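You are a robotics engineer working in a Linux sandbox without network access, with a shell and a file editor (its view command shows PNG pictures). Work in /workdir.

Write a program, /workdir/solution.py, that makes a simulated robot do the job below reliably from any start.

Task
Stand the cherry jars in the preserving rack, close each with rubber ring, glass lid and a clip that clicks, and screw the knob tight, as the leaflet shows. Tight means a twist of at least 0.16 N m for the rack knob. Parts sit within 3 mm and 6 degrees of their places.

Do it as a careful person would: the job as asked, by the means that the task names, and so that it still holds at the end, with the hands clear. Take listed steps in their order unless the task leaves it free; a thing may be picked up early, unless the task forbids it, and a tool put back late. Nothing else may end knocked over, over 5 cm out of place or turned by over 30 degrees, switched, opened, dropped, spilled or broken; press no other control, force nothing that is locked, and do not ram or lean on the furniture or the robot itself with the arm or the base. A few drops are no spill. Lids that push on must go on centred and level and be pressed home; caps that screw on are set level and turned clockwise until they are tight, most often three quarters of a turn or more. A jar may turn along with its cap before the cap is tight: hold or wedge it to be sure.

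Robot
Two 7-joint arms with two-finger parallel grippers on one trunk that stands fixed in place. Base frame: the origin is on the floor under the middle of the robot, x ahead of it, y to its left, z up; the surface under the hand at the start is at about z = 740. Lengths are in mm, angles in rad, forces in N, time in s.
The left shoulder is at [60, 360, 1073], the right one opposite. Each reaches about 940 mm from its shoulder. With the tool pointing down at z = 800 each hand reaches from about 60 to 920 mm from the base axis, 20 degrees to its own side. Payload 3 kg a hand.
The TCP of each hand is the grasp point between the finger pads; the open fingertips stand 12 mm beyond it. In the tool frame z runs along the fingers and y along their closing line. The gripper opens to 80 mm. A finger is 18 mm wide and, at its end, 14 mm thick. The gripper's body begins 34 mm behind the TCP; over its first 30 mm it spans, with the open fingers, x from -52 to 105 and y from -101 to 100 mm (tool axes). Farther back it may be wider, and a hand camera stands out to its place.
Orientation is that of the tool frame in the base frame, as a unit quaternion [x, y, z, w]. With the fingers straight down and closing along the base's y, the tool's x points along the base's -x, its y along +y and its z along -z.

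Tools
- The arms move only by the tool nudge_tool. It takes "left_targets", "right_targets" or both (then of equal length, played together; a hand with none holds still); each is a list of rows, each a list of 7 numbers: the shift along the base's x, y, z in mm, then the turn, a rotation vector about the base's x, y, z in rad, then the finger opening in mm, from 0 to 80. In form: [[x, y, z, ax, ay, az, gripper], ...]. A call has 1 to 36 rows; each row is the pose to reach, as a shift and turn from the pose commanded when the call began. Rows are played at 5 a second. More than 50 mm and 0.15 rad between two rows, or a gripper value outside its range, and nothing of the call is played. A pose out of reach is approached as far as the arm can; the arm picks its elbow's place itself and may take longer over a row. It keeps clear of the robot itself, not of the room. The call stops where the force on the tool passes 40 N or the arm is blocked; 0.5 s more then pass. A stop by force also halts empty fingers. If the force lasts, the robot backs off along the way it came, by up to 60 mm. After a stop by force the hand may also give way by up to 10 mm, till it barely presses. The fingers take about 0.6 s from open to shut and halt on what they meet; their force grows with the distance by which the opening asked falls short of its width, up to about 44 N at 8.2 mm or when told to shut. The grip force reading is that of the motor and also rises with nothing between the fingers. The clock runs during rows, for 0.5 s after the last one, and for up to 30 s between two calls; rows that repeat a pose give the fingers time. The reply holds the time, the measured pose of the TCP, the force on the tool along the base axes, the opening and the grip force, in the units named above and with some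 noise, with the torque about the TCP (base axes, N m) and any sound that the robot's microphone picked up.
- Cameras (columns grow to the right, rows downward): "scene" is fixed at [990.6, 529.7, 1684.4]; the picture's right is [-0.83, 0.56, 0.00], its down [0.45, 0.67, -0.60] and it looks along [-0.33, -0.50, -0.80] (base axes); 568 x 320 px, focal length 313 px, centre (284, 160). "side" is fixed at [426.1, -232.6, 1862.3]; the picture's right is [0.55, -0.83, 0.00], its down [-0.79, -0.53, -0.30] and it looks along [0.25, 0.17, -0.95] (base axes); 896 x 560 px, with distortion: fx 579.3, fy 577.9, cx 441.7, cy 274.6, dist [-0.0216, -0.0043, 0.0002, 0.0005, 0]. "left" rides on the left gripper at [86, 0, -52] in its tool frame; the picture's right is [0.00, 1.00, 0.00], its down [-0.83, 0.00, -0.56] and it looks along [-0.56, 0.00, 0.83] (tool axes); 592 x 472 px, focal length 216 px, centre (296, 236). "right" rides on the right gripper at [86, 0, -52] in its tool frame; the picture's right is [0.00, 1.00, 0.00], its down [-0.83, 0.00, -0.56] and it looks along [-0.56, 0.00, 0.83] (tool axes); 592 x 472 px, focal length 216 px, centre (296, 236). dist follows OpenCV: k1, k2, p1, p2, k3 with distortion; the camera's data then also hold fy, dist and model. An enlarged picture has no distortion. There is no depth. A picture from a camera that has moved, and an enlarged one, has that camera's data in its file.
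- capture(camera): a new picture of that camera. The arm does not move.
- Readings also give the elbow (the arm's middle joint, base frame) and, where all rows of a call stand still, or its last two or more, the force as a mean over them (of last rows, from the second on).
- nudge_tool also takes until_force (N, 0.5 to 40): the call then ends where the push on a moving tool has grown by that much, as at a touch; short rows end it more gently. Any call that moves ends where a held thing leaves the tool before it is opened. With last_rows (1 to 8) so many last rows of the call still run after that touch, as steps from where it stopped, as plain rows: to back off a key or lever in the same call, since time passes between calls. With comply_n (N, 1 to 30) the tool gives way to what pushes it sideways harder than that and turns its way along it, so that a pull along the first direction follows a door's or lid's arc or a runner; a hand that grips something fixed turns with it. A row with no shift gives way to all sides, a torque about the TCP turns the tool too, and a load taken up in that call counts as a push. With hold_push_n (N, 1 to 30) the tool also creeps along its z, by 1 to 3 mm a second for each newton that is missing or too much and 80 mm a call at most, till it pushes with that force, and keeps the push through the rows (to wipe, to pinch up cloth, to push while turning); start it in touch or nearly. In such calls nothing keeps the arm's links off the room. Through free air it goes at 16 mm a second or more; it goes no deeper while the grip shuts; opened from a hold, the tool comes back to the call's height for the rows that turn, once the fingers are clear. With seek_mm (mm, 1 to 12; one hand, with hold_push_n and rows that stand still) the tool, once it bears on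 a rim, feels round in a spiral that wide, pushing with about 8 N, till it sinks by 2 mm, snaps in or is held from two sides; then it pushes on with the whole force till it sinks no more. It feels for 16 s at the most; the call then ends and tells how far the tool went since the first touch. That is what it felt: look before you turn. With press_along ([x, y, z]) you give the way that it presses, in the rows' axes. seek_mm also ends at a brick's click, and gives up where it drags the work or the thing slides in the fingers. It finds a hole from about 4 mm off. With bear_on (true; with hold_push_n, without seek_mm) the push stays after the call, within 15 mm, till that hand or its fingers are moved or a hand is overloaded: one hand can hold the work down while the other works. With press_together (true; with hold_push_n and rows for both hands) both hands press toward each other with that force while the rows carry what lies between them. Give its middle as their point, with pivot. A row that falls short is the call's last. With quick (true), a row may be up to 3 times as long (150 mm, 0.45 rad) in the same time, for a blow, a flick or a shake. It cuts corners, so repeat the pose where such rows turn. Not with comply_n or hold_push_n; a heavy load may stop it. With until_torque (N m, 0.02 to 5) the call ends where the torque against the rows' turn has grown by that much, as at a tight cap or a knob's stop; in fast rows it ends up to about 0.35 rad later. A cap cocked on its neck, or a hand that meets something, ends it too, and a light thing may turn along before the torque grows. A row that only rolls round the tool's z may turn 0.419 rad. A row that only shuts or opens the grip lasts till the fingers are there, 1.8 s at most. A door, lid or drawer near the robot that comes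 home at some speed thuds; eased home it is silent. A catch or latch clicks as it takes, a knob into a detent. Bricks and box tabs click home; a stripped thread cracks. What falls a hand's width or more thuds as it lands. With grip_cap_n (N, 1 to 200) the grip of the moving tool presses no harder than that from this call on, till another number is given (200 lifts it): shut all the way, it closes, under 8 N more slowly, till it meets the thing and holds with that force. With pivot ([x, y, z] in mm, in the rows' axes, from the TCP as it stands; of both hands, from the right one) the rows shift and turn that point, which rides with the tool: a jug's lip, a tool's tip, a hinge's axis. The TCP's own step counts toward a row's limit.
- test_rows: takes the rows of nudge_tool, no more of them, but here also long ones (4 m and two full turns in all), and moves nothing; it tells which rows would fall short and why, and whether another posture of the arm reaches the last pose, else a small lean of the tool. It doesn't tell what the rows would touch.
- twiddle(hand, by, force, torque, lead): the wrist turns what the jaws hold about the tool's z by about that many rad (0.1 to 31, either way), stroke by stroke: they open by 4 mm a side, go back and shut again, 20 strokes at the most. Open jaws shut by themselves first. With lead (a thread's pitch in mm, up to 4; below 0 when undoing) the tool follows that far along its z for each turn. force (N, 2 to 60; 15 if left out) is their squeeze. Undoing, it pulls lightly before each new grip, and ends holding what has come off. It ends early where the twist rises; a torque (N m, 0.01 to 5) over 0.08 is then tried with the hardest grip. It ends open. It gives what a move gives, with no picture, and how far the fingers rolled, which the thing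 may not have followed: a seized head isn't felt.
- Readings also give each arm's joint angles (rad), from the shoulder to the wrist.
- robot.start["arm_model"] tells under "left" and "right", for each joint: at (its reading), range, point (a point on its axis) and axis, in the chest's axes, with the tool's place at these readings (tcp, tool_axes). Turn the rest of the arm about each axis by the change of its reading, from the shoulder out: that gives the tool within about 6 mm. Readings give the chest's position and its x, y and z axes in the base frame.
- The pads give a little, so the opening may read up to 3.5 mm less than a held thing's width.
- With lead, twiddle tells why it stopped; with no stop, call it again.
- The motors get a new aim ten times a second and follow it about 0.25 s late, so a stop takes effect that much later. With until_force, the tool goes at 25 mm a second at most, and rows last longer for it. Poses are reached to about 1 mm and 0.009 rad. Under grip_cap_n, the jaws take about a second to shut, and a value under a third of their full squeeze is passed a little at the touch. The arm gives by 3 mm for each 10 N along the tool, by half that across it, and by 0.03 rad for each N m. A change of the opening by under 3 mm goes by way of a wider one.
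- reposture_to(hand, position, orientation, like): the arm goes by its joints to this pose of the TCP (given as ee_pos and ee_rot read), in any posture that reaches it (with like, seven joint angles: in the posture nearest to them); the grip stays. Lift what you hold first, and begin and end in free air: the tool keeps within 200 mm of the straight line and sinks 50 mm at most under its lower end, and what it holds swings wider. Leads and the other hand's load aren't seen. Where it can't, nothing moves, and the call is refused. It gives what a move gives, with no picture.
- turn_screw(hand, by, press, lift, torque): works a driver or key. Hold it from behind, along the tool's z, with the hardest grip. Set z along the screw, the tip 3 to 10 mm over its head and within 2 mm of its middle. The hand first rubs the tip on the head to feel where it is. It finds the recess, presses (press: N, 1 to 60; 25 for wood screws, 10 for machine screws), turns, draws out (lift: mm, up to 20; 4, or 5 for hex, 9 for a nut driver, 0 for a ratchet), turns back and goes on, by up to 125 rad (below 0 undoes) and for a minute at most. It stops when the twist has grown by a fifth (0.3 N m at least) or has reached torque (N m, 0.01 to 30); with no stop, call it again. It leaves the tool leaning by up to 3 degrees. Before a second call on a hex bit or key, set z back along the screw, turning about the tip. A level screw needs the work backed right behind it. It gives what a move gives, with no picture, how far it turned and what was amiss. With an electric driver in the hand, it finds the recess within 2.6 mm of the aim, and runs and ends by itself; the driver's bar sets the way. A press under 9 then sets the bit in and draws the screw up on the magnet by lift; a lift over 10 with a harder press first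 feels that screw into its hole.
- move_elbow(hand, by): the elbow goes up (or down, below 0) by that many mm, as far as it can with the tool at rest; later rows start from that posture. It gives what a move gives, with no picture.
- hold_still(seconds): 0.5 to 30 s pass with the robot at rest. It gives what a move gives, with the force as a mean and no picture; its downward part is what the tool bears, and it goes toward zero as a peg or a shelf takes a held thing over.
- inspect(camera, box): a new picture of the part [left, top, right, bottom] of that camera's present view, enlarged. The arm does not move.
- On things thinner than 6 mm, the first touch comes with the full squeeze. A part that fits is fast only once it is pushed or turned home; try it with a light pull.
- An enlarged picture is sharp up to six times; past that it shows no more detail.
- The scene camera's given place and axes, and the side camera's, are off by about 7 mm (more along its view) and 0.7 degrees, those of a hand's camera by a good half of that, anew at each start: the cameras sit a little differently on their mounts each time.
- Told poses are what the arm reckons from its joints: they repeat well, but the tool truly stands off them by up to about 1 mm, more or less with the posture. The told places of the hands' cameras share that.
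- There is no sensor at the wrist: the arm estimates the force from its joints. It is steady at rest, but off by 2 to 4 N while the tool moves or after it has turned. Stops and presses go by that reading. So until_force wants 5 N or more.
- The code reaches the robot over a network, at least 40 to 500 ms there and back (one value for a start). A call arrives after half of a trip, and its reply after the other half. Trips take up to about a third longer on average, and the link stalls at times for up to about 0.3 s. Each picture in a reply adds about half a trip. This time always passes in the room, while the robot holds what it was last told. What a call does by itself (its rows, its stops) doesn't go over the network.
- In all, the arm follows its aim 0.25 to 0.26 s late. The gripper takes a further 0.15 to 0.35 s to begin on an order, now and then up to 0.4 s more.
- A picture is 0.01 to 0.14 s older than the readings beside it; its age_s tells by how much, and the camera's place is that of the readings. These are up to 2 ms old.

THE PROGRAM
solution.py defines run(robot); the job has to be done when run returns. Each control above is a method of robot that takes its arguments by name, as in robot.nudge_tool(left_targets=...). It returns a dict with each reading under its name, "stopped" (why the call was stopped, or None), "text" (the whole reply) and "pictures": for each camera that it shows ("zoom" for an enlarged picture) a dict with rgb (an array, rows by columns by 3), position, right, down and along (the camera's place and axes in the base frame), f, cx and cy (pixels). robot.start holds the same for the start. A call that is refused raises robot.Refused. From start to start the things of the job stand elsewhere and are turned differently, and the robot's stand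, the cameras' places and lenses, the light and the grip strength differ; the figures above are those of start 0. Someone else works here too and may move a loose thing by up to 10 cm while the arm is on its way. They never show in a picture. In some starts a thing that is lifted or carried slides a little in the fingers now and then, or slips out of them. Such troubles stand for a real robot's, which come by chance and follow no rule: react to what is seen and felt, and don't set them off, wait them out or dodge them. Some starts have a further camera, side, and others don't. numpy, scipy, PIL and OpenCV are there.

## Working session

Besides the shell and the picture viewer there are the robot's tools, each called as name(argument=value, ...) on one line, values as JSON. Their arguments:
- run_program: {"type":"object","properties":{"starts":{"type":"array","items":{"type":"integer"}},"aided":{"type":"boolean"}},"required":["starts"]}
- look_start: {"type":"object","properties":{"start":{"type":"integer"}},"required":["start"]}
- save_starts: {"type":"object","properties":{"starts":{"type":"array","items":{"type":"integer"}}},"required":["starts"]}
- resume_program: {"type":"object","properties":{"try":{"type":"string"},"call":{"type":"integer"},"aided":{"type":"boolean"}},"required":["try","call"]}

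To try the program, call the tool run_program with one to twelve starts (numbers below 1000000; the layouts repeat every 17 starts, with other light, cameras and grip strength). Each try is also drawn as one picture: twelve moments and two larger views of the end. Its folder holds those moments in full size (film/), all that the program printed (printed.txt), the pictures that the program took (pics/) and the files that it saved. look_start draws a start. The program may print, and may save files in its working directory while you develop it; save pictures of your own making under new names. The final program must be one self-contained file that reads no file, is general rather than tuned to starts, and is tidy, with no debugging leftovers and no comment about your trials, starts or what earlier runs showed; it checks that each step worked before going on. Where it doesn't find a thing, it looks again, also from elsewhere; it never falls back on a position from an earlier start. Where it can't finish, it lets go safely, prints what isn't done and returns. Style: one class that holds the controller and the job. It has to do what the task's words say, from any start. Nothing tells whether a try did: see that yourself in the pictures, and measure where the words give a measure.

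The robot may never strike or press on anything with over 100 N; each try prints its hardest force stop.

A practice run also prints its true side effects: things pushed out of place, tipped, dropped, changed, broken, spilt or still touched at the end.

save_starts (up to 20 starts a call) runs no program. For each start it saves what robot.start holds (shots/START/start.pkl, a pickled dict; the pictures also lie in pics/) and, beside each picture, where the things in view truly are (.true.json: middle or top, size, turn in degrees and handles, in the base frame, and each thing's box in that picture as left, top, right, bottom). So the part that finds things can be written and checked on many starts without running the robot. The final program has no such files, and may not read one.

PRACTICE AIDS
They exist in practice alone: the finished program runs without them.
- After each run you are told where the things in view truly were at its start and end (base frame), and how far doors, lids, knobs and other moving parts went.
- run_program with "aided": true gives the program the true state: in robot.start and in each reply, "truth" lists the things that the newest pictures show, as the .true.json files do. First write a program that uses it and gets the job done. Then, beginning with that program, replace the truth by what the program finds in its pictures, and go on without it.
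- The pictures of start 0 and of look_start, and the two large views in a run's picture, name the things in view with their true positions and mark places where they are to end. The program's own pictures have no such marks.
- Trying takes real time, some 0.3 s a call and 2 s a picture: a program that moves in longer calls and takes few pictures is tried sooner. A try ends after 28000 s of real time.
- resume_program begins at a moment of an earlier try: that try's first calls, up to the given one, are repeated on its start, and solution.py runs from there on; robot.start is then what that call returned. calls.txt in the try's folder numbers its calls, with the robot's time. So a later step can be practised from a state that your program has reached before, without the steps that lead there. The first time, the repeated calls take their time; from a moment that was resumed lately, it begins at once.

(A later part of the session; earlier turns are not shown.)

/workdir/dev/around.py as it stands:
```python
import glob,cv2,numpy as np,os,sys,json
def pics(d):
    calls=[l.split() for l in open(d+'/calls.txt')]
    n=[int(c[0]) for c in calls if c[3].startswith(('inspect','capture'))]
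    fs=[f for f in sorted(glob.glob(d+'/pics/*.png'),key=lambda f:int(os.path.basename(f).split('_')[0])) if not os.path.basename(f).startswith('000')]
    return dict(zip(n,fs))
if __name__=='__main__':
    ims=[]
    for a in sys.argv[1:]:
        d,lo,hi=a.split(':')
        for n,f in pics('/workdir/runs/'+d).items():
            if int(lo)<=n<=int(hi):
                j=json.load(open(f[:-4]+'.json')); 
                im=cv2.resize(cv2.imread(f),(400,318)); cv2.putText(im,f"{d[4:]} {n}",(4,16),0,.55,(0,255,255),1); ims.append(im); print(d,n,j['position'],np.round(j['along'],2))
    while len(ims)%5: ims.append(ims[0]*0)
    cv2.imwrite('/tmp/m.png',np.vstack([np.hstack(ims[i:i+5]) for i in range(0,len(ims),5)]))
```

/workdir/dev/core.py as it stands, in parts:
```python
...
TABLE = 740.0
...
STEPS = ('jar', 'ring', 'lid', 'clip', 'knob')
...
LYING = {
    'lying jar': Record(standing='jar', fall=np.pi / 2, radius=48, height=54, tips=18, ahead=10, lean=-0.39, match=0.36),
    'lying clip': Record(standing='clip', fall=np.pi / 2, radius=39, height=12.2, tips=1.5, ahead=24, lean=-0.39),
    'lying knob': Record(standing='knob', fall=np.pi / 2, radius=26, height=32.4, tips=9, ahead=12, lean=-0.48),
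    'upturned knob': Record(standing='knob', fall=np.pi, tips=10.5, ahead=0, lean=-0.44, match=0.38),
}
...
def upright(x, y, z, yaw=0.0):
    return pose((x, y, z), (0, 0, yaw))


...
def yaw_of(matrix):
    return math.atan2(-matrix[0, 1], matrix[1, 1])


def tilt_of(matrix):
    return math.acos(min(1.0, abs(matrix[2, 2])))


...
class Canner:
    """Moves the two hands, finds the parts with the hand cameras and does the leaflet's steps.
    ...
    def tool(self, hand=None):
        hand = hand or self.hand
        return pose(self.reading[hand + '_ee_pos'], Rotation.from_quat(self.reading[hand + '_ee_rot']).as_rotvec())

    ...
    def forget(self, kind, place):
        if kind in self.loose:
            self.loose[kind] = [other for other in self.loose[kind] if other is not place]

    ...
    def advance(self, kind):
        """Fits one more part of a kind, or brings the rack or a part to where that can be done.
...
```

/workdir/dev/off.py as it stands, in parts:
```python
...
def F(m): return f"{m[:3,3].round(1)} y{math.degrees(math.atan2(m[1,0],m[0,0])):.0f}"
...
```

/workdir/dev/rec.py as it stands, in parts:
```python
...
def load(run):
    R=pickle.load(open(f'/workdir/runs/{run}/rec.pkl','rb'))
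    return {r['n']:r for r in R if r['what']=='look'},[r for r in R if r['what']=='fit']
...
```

resume_program(try="035_start54321", call=345)

```text
start 54321: the program ran to its end; ended at 1109 s after 74 calls; force stops 0; side effects: none; picture: runs/036_start54321/film.png
truly, at the start (base frame, mm): preserving rack middle [695.0, -104.0, 813.0], turned -90.0 degrees; small cherry jar middle [468.0, -97.0, 780.0], turned -72.0 degrees; rubber jar ring middle [498.0, -231.0, 757.0], turned -20.0 degrees; glass jar lid middle [653.0, -414.0, 746.0], turned -53.0 degrees; small cherry jar middle [566.0, 157.0, 780.0], turned 158.0 degrees; rubber jar ring middle [486.0, -303.0, 757.0], turned 0.0 degrees; glass jar lid middle [695.0, -574.0, 746.0], turned 148.0 degrees; small cherry jar middle [726.0, 157.0, 780.0], turned -111.0 degrees; rubber jar ring middle [473.0, -377.0, 757.0], turned -5.0 degrees; glass jar lid middle [771.0, -264.0, 746.0], turned -150.0 degrees; small cherry jar middle [620.0, 66.0, 780.0], turned 24.0 degrees; rubber jar ring middle [460.0, -453.0, 757.0], turned -25.0 degrees; glass jar lid middle [470.0, -604.0, 746.0], turned -83.0 degrees; spring clip middle [444.0, 107.0, 761.0], turned 115.0 degrees; spring clip middle [629.0, 256.0, 761.0], turned -78.0 degrees; spring clip middle [552.0, 240.0, 761.0], turned 146.0 degrees
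truly, at the end (base frame, mm): preserving rack middle [695.0, -104.0, 813.0], turned -90.0 degrees; small cherry jar middle [741.0, -151.0, 784.0], turned -101.0 degrees; rubber jar ring middle [653.0, -61.0, 817.0], turned -35.0 degrees; glass jar lid middle [648.0, -148.0, 825.0], turned -13.0 degrees; small cherry jar middle [741.0, -58.0, 784.0], turned 167.0 degrees; rubber jar ring middle [652.0, -146.0, 817.0], turned 33.0 degrees; glass jar lid middle [742.0, -58.0, 825.0], turned 167.0 degrees; small cherry jar middle [648.0, -149.0, 784.0], turned -102.0 degrees; rubber jar ring middle [746.0, -148.0, 817.0], turned 31.0 degrees; glass jar lid middle [649.0, -59.0, 825.0], turned -120.0 degrees; small cherry jar middle [649.0, -59.0, 784.0], turned 53.0 degrees; rubber jar ring middle [738.0, -56.0, 817.0], turned 153.0 degrees; glass jar lid middle [742.0, -151.0, 825.0], turned -53.0 degrees; spring clip middle [741.0, -151.0, 826.0], turned 89.0 degrees; spring clip middle [649.0, -59.0, 826.0], turned -90.0 degrees; spring clip middle [741.0, -58.0, 826.0], turned 90.0 degrees
```

```bash
cd /workdir; cp dev/core.py solution.py; grep -v '^  fit find_parts\|^  fit survey' runs/036_start54321/log.txt | cut -c1-210 | tail -90
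```

```text
    18 nudge 785.0 r [638.2, -359.6, 930.2] F [-1.5, 1.5, -0.8] w 52.0 0.0 J0.0 
    19 nudge 790.6 r [638.4, -359.0, 810.1] F [1.7, -0.3, 0.5] w 52.0 0.1 J0.1 
  fit pick knob_outline [20] q0.25 [ 642.8 -367.7  740. ] y10.2 t0.0 d [-0.46 -0.01 -0.02] [ 0.   -0.    0.66]
  fit pick knob_outline [20] q0.25 [ 642.8 -367.7  740. ] y-79.8 t0.0 d [ 0.01 -0.45 -0.02] [0.   0.   0.65]
  fit pick knob_outline [20] q0.25 [ 642.8 -367.7  740. ] y-169.8 t0.0 d [ 0.47  0.01 -0.01] [-0.    0.    0.63]
  fit pick lying knob [20] q0.28 [ 632.5 -357.8  739.9] y-10.1 t3.7 d [ 0.06 -0.07 -0.09] [-0.32  0.   -0.38]
  fit pick lying knob [20] q0.33 [ 644.3 -361.8  740. ] y165.5 t1.2 d [0.03 0.11 0.01] [ 0.33 -0.    0.11]
  fit pick lying knob [20] q0.33 [ 644.3 -361.7  740.1] y165.5 t0.9 d [0.15 0.56 0.07] [ 1.92 -0.    0.08]
  fit pick upturned knob [20] q0.42 [ 640.4 -360.2  740.3] y-7.8 t0.0 d [-0.44 -0.05  0.31] [-0.    0.   -0.16]
  fit pick upturned knob [20] q0.45 [ 640.6 -360.2  740.2] y-151.5 t0.0 d [ 0.26 -0.14  0.2 ] [ 0.  -0.   0.5]
  fit pick upturned knob [20] q0.45 [ 640.6 -360.2  740.2] y118.5 t0.0 d [0.14 0.26 0.2 ] [0.  0.  0.5]
  fit pick recognise upturned knob q0.42 [ 640.4 -360.2  740. ] y-7.8 t0.0
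take upturned knob [ 640.4 -360.2  740. ] y-7.8 t0.0 [ 637.9 -359.9  764.3] y-7.8 t25.2
    21 nudge 809.5 r [637.4, -360.1, 809.3] F [2.0, 0.0, -0.8] w 52.0 0.0 J0.3 
    22 nudge 810.5 r [637.7, -359.9, 800.3] F [2.9, 0.1, 0.7] w 52.0 0.0 J0.3 
    23 nudge 813.3 r [637.8, -359.9, 764.5] F [0.1, 0.2, -0.1] w 52.0 0.1 J0.3 
    24 nudge 816.4 r [637.8, -359.9, 764.5] F [0.1, 0.0, -0.2] w 32.5 24.9 J0.3 
set_down [ 638.  -367.   759.7] y20.1 t49.1
    25 nudge 819.1 r [638.0, -360.2, 943.2] F [-0.2, -0.1, -1.3] w 32.5 24.1 J0.7 
    26 nudge 822.7 r [637.6, -366.2, 935.8] F [1.0, -1.2, 0.9] w 32.5 24.2 J0.4 
    27 nudge 828.7 r [638.1, -367.2, 804.9] F [-0.8, -2.5, 0.4] w 32.5 24.9 J0.3 
measure_load
  fit measure_load lying knob [28] q0.36 [ 635.2 -368.3  783.2] y-160.3 t0.1 d [ 0.45  0.16 -2.13] [ 0.    0.04 -0.23]
    29 nudge 831.2 r [638.1, -367.1, 774.8] F [1.1, 1.2, -0.5] w 32.5 24.0 J0.3 
    30 nudge 833.5 r [638.9, -367.0, 764.4] F [-1.0, 1.3, -0.7] w 32.5 24.1 J0.3 stopped in row 8 (right hand): the force on the tool changed by as much as was asked; the commanded pose now lies on the row's li
    31 nudge 835.4 r [638.9, -367.0, 764.4] F [-0.9, 1.3, -0.6] w 42.5 0.1 J0.3 
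    32 nudge 837.3 r [638.1, -366.3, 930.1] F [-1.3, 1.8, -1.2] w 42.5 0.0 J0.4 
stand_up lying knob [ 636.4 -368.   740. ] y-160.1 t0.0
pick right lying knob [ 636.4 -368.   740. ] y-160.1 t0.0 [ 622.5 -373.   762.9] y19.9 t27.5
    33 nudge 840.3 r [622.6, -373.6, 929.6] F [-0.3, 2.7, -2.5] w 52.5 0.1 J-0.2 
    34 nudge 846.3 r [622.5, -373.0, 800.1] F [-2.6, 0.1, -0.9] w 52.5 0.1 J-1.2 
  fit pick knob_outline [35] q0.20 [ 623.4 -383.9  739.9] y-147.6 t0.0 d [-0.19  0.02 -0.08] [-0.   -0.    0.41]
  fit pick knob_outline [35] q0.22 [ 621.3 -378.9  740. ] y-43.8 t0.0 d [-0.02 -0.02 -0.01] [-0. -0. -0.]
  fit pick knob_outline [35] q0.22 [ 621.3 -378.9  740. ] y46.2 t0.0 d [-0.04  0.04  0.01] [-0.   -0.   -0.04]
  fit pick lying knob [35] q0.45 [ 642.1 -370.5  741.1] y-161.1 t11.6 d [ 1.19 -1.17  0.79] [-3.62 -0.    0.31]
  fit pick lying knob [35] q0.32 [ 631.2 -373.4  740.4] y15.7 t12.7 d [-0.21  0.18  0.04] [0.85 0.   0.18]
  fit pick lying knob [35] q0.30 [ 639.2 -382.1  740.1] y84.0 t5.4 d [ 0.02 -0.21 -0.  ] [-0.34  0.    0.98]
  fit pick upturned knob [35] q0.30 [ 641.3 -374.7  740. ] y-161.4 t0.0 d [-0.52  0.05  0.02] [0.   0.   0.04]
  fit pick upturned knob [35] q0.29 [ 643.5 -375.4  740. ] y-135.0 t0.0 d [ 0.05 -0.09  0.03] [ 0. -0. -0.]
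  fit pick upturned knob [35] q0.29 [ 643.5 -375.4  740. ] y45.0 t0.0 d [-0.05  0.09  0.03] [-0.  0. -0.]
  fit pick recognise lying knob q0.45 [ 643.1 -373.6  740. ] y-161.1 t0.0
take lying knob [ 643.1 -373.6  740. ] y-161.1 t0.0 [ 629.2 -378.4  762.9] y18.9 t27.5
    36 nudge 864.2 r [629.4, -378.1, 800.5] F [-1.6, -0.5, -0.6] w 52.5 0.0 J-1.0 
    37 nudge 865.2 r [628.7, -378.6, 789.8] F [-1.1, -0.3, 0.4] w 52.5 0.2 J-1.2 
    38 nudge 868.0 r [629.0, -378.4, 763.3] F [0.3, 0.2, 0.4] w 52.5 0.0 J-1.5 
    39 nudge 869.8 r [629.0, -378.5, 763.2] F [0.3, 0.2, 0.2] w 32.1 29.4 J-1.5 
set_down [ 640.  -373.3  776. ] y-50.0 t62.5
    40 nudge 872.5 r [628.9, -378.2, 939.2] F [-2.1, -1.1, -2.4] w 32.1 28.7 J-0.1 
    41 nudge 875.5 r [634.1, -375.7, 944.4] F [-2.7, -0.1, 0.9] w 32.1 29.1 J0.4 
    42 nudge 878.5 r [640.5, -374.0, 951.3] F [-0.9, -1.6, -0.5] w 32.1 28.9 J0.0 
    43 nudge 884.5 r [640.3, -373.6, 820.8] F [0.2, 1.0, 0.9] w 32.1 28.7 J0.0 
measure_load
  fit measure_load knob_outline [44] q0.33 [ 635.6 -368.4  784.2] y-140.3 t0.2 d [ 0.03 -0.27 -0.66] [-0.02 -0.   -0.11]
    45 nudge 887.0 r [640.0, -372.8, 790.8] F [1.2, 0.6, 0.6] w 32.1 29.0 J0.0 
    46 nudge 889.5 r [640.4, -373.5, 777.1] F [-0.6, -0.6, -0.2] w 32.1 28.5 J0.0 stopped in row 10 (right hand): the force on the tool changed by as much as was asked; the commanded pose now lies on the row's 
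    47 nudge 890.7 r [640.4, -373.5, 777.1] F [-0.6, -0.1, -0.7] w 42.2 0.0 J0.0 
    48 nudge 892.7 r [640.1, -374.1, 939.6] F [0.1, -0.9, -0.7] w 42.2 0.0 J0.0 
pick right knob [ 635.9 -368.   740. ] y-140.1 t0.0 [ 635.9 -368.   771. ] y-5.1 t0.0
    49 nudge 896.5 r [635.9, -367.6, 927.2] F [0.0, -0.5, -2.7] w 52.0 0.0 J0.4 
    50 nudge 902.1 r [636.4, -367.9, 807.3] F [-1.4, -0.5, 2.2] w 52.0 0.1 J0.4 
  fit pick knob_outline [51] q0.57 [ 635.9 -368.5  740.7] y-152.3 t0.0 d [0.26 0.37 0.71] [  0.    -0.   -12.25]
take knob [ 635.9 -368.5  740.7] y-152.3 t0.0 [ 635.9 -368.5  771.7] y-17.3 t0.0
    52 nudge 905.3 r [635.9, -368.4, 809.0] F [-3.3, 0.4, 0.8] w 52.0 0.2 J0.5 
    53 nudge 906.3 r [635.9, -368.5, 798.8] F [-2.3, 1.1, 1.9] w 52.0 0.1 J0.4 
    54 nudge 909.1 r [635.5, -368.0, 771.9] F [1.6, -1.2, -0.4] w 52.0 0.0 J0.4 
    55 nudge 911.7 r [635.4, -368.0, 771.8] F [1.7, -1.3, -0.5] w 32.3 30.1 J0.4 
put_on knob 0
    56 nudge 913.7 r [635.5, -368.4, 946.2] F [1.3, -1.4, -1.9] w 32.1 29.7 J0.6 
    57 nudge 916.2 r [693.3, -103.1, 958.0] F [2.2, -0.2, -3.5] w 32.1 29.4 J0.6 
    58 nudge 917.6 r [693.8, -103.6, 943.1] F [-0.4, 0.0, 1.9] w 32.1 29.1 J0.6 
measure_load
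  fit measure_load knob_outline [59] q0.71 [ 694.7 -103.6  909.5] y-135.1 t0.2 d [-0.19  0.1  -3.06] [-0.2  -0.12 -0.05]
find_seat knob 0
  fit find_seat stud_outline [60] q0.65 [ 694.9 -104.4  741.3] y0.2 t0.0 d [ 0.5  -0.95  1.34] [ 0.  0. -0.]
    61 nudge 919.9 r [694.1, -105.0, 936.1] F [-0.1, -0.9, -1.5] w 32.1 29.7 J0.6 
    62 nudge 921.1 r [693.9, -104.6, 927.5] F [0.4, -0.3, 0.6] w 32.1 29.2 J0.6 
    63 nudge 922.9 r [693.9, -104.3, 917.5] F [-0.7, -0.4, 0.9] w 32.1 28.9 J0.6 stopped in row 6 (right hand): the force on the tool changed by as much as was asked; the commanded pose now lies on the row's li
screw_tight
    64 twidd 991.0 r [695.0, -104.3, 913.5] F [-5.1, 0.6, 2.5] w 50.5 0.1 J0.9  fingers rolled: 17.453 strokes: 7
    65 twidd 1059.2 r [695.0, -104.3, 910.6] F [-4.3, 0.9, 2.1] w 50.5 0.1 J0.8  fingers rolled: 15.708 strokes: 6
    66 twidd 1098.9 r [695.1, -104.6, 910.3] F [1.3, -1.6, -0.3] w 50.0 0.0 J-0.0 the twist at the wrist rose to the torque asked for fingers rolled: 4.555 strokes: 4
find_fitted knob 0
    67 nudge 1101.2 r [694.6, -104.3, 947.7] F [-0.9, 0.5, 0.0] w 50.0 0.1 J-0.1 
  fit find_fitted knob_outline [68] q0.58 [ 695.  -105.   875.7] y136.7 t0.0 d [-0.44  0.38 -0.15] [ 0.  -0.  -8.7]
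free_hand
    69 nudge 1104.2 r [694.8, -104.3, 1048.6] F [-0.2, 1.6, 0.4] w 50.0 0.1 J-0.1 
    70 nudge 1107.4 r [449.7, -560.0, 1149.5] F [-3.1, 2.3, 2.7] w 50.0 0.1 J-0.1 
    71 nudge 1108.4 l [449.6, 560.3, 1150.4] F [-1.0, -0.4, -1.2] w 24.7 0.0 J0.8 
    72 nudge 1109.4 l [449.6, 560.3, 1150.4] F [-0.4, -0.4, -1.6] w 24.7 0.1 J0.8 
END [4, 4, 4, 4] True calls 72 sim 1109.4 real 646
```

```bash
cd /workdir/dev; sed -i 's/tips=9, ahead=12, lean=-0.48)/tips=9, ahead=12, lean=-0.48, match=0.39)/' head.py; cat head.py job.py > core.py; cat > o3.py <<'E'
from off import *
import time
cv2.setNumThreads(1)
job=Canner.__new__(Canner); job.layers=[0]*4; job.tight=False; job.failed=[]; job.doubted=[]; job.hand='left'; job.load=None
U=lambda x,y,a=0,z=740: upright(x,y,z,math.radians(a))
job.table=U(600,0); job.leaflet=U(790,-60); job.rack=U(534,23,15)
job.loose={k:[] for k in (*STEPS,*LYING)}
job.loose.update({'jar':[U(339,75),U(650,207),U(472,338),U(347,171)],'ring':[U(374,-380,7,756),U(372,-305,11,756),U(375,-455,-15,756),U(371,-230,-9,756)],'lid':[U(492,-193),U(648,-160),U(472,-387),U(606,-280)],
 'clip':[U(341,470,121),U(449,503,94)],'knob':[U(484,-260)],'lying clip':[U(487,267,40),U(532,200,75)]})
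job.board=[upright(*p[:3,3],0) for p in job.loose['ring']]
def pick(hand,kind,place,grasp,any_way=False):
    print('  pick',hand,kind,F(place),'yaw %.0f tilt %.0f'%(math.degrees(yaw_of(grasp)),math.degrees(tilt_of(grasp))),'any'*any_way)
    job.hand=hand; job.aim={hand:grasp}; job.tool=lambda h=None:grasp
    job.load=Record(kind=kind,place=inv(grasp)@place); job.forget(kind,place); return True
def set_down(tool):
    P=tool@job.load.place; print('  down',job.load.kind,F(P)); job.load=None; return upright(*P[:2,3],TABLE,yaw_of(P))
def install(kind,seat): print('  install',kind,seat); job.load=None
job.pick,job.set_down,job.install=pick,set_down,install
for i in range(40):
    t=time.time()
    try: job.advance(STEPS[min(job.layers)])
    except RuntimeError as e: print('ERR',e); break
    print(i,job.layers,'%.1fs'%(time.time()-t),flush=True)
    if job.tight: break
E
time timeout 150 python3 o3.py | paste -sd' ' | sed 's/s   /s\n/g'; python3 -m pyflakes core.py
```

```text
  pick left jar [472. 338. 740.] y0 yaw -0 tilt 0    install jar 3 0 [0, 0, 0, 1] 5.1s
pick left lying clip [487. 267. 740.] y40 yaw -140 tilt 22    down clip [461. 291. 740.] y-80 1 [0, 0, 0, 1] 0.2s
pick left jar [650. 207. 740.] y0 yaw -10 tilt 0    install jar 0 2 [1, 0, 0, 1] 0.1s
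pick right lying clip [532. 200. 740.] y75 yaw 75 tilt 7 any   down lying clip [601. 191. 740.] y120 3 [1, 0, 0, 1] 2.1s
pick left lying clip [601. 191. 740.] y120 yaw -60 tilt 22    down clip [601. 191. 740.] y-60 4 [1, 0, 0, 1] 0.3s
pick left jar [339.  75. 740.] y0 yaw -50 tilt 0    install jar 2 5 [1, 0, 1, 1] 0.1s
pick left jar [347. 171. 740.] y0 yaw -30 tilt 0    install jar 1 6 [1, 1, 1, 1] 0.1s
pick right ring [ 375. -455.  756.] y-15 yaw -69 tilt 0    install ring 3 7 [1, 1, 1, 2] 0.0s
pick right ring [ 374. -380.  756.] y7 yaw 65 tilt 0    install ring 0 8 [2, 1, 1, 2] 0.0s
pick right ring [ 372. -305.  756.] y11 yaw 67 tilt 0    install ring 2 9 [2, 1, 2, 2] 0.0s
pick left ring [ 371. -230.  756.] y-9 yaw -66 tilt 0    install ring 1 10 [2, 2, 2, 2] 0.0s
pick right lid [ 606. -280.  740.] y0 yaw 20 tilt 0    install lid 3 11 [2, 2, 2, 3] 0.1s
pick right lid [ 472. -387.  740.] y0 yaw 20 tilt 0    install lid 0 12 [3, 2, 2, 3] 0.1s
pick right lid [ 648. -160.  740.] y0 yaw 20 tilt 0    install lid 2 13 [3, 2, 3, 3] 0.1s
pick right lid [ 492. -193.  740.] y0 yaw 50 tilt 0    install lid 1 14 [3, 3, 3, 3] 0.0s
pick left clip [341. 470. 740.] y121 yaw 31 tilt 0    install clip 3 15 [3, 3, 3, 4] 0.0s
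pick left clip [449. 503. 740.] y94 yaw 4 tilt 0    install clip 0 16 [4, 3, 3, 4] 0.0s
pick left clip [461. 291. 740.] y-80 yaw 10 tilt 0    install clip 2 17 [4, 3, 4, 4] 0.0s
pick left clip [601. 191. 740.] y-60 yaw 30 tilt 0    install clip 1 18 [4, 4, 4, 4] 0.0s
pick left knob [ 484. -260.  740.] y0 yaw -45 tilt 0    install knob 0 19 [4, 4, 4, 4] 0.0s
real	0m8.837s
user	0m8.879s
sys	0m0.070s
python3.13: No module named pyflakes
```

```bash
cd /workdir/dev; cp core.py core_v10.py; cp core.py ../solution.py; python3 -c "
import ast;ast.parse(open('/workdir/solution.py').read());print([s%17 for s in (99991,1234,4321,8642,13579,24681,31415,42424,67890,86420,271828,777777)])"; grep -n "fetch\|_p(" ../solution.py
```

```text
[14, 10, 3, 6, 13, 14, 16, 9, 9, 9, 15, 10]
```

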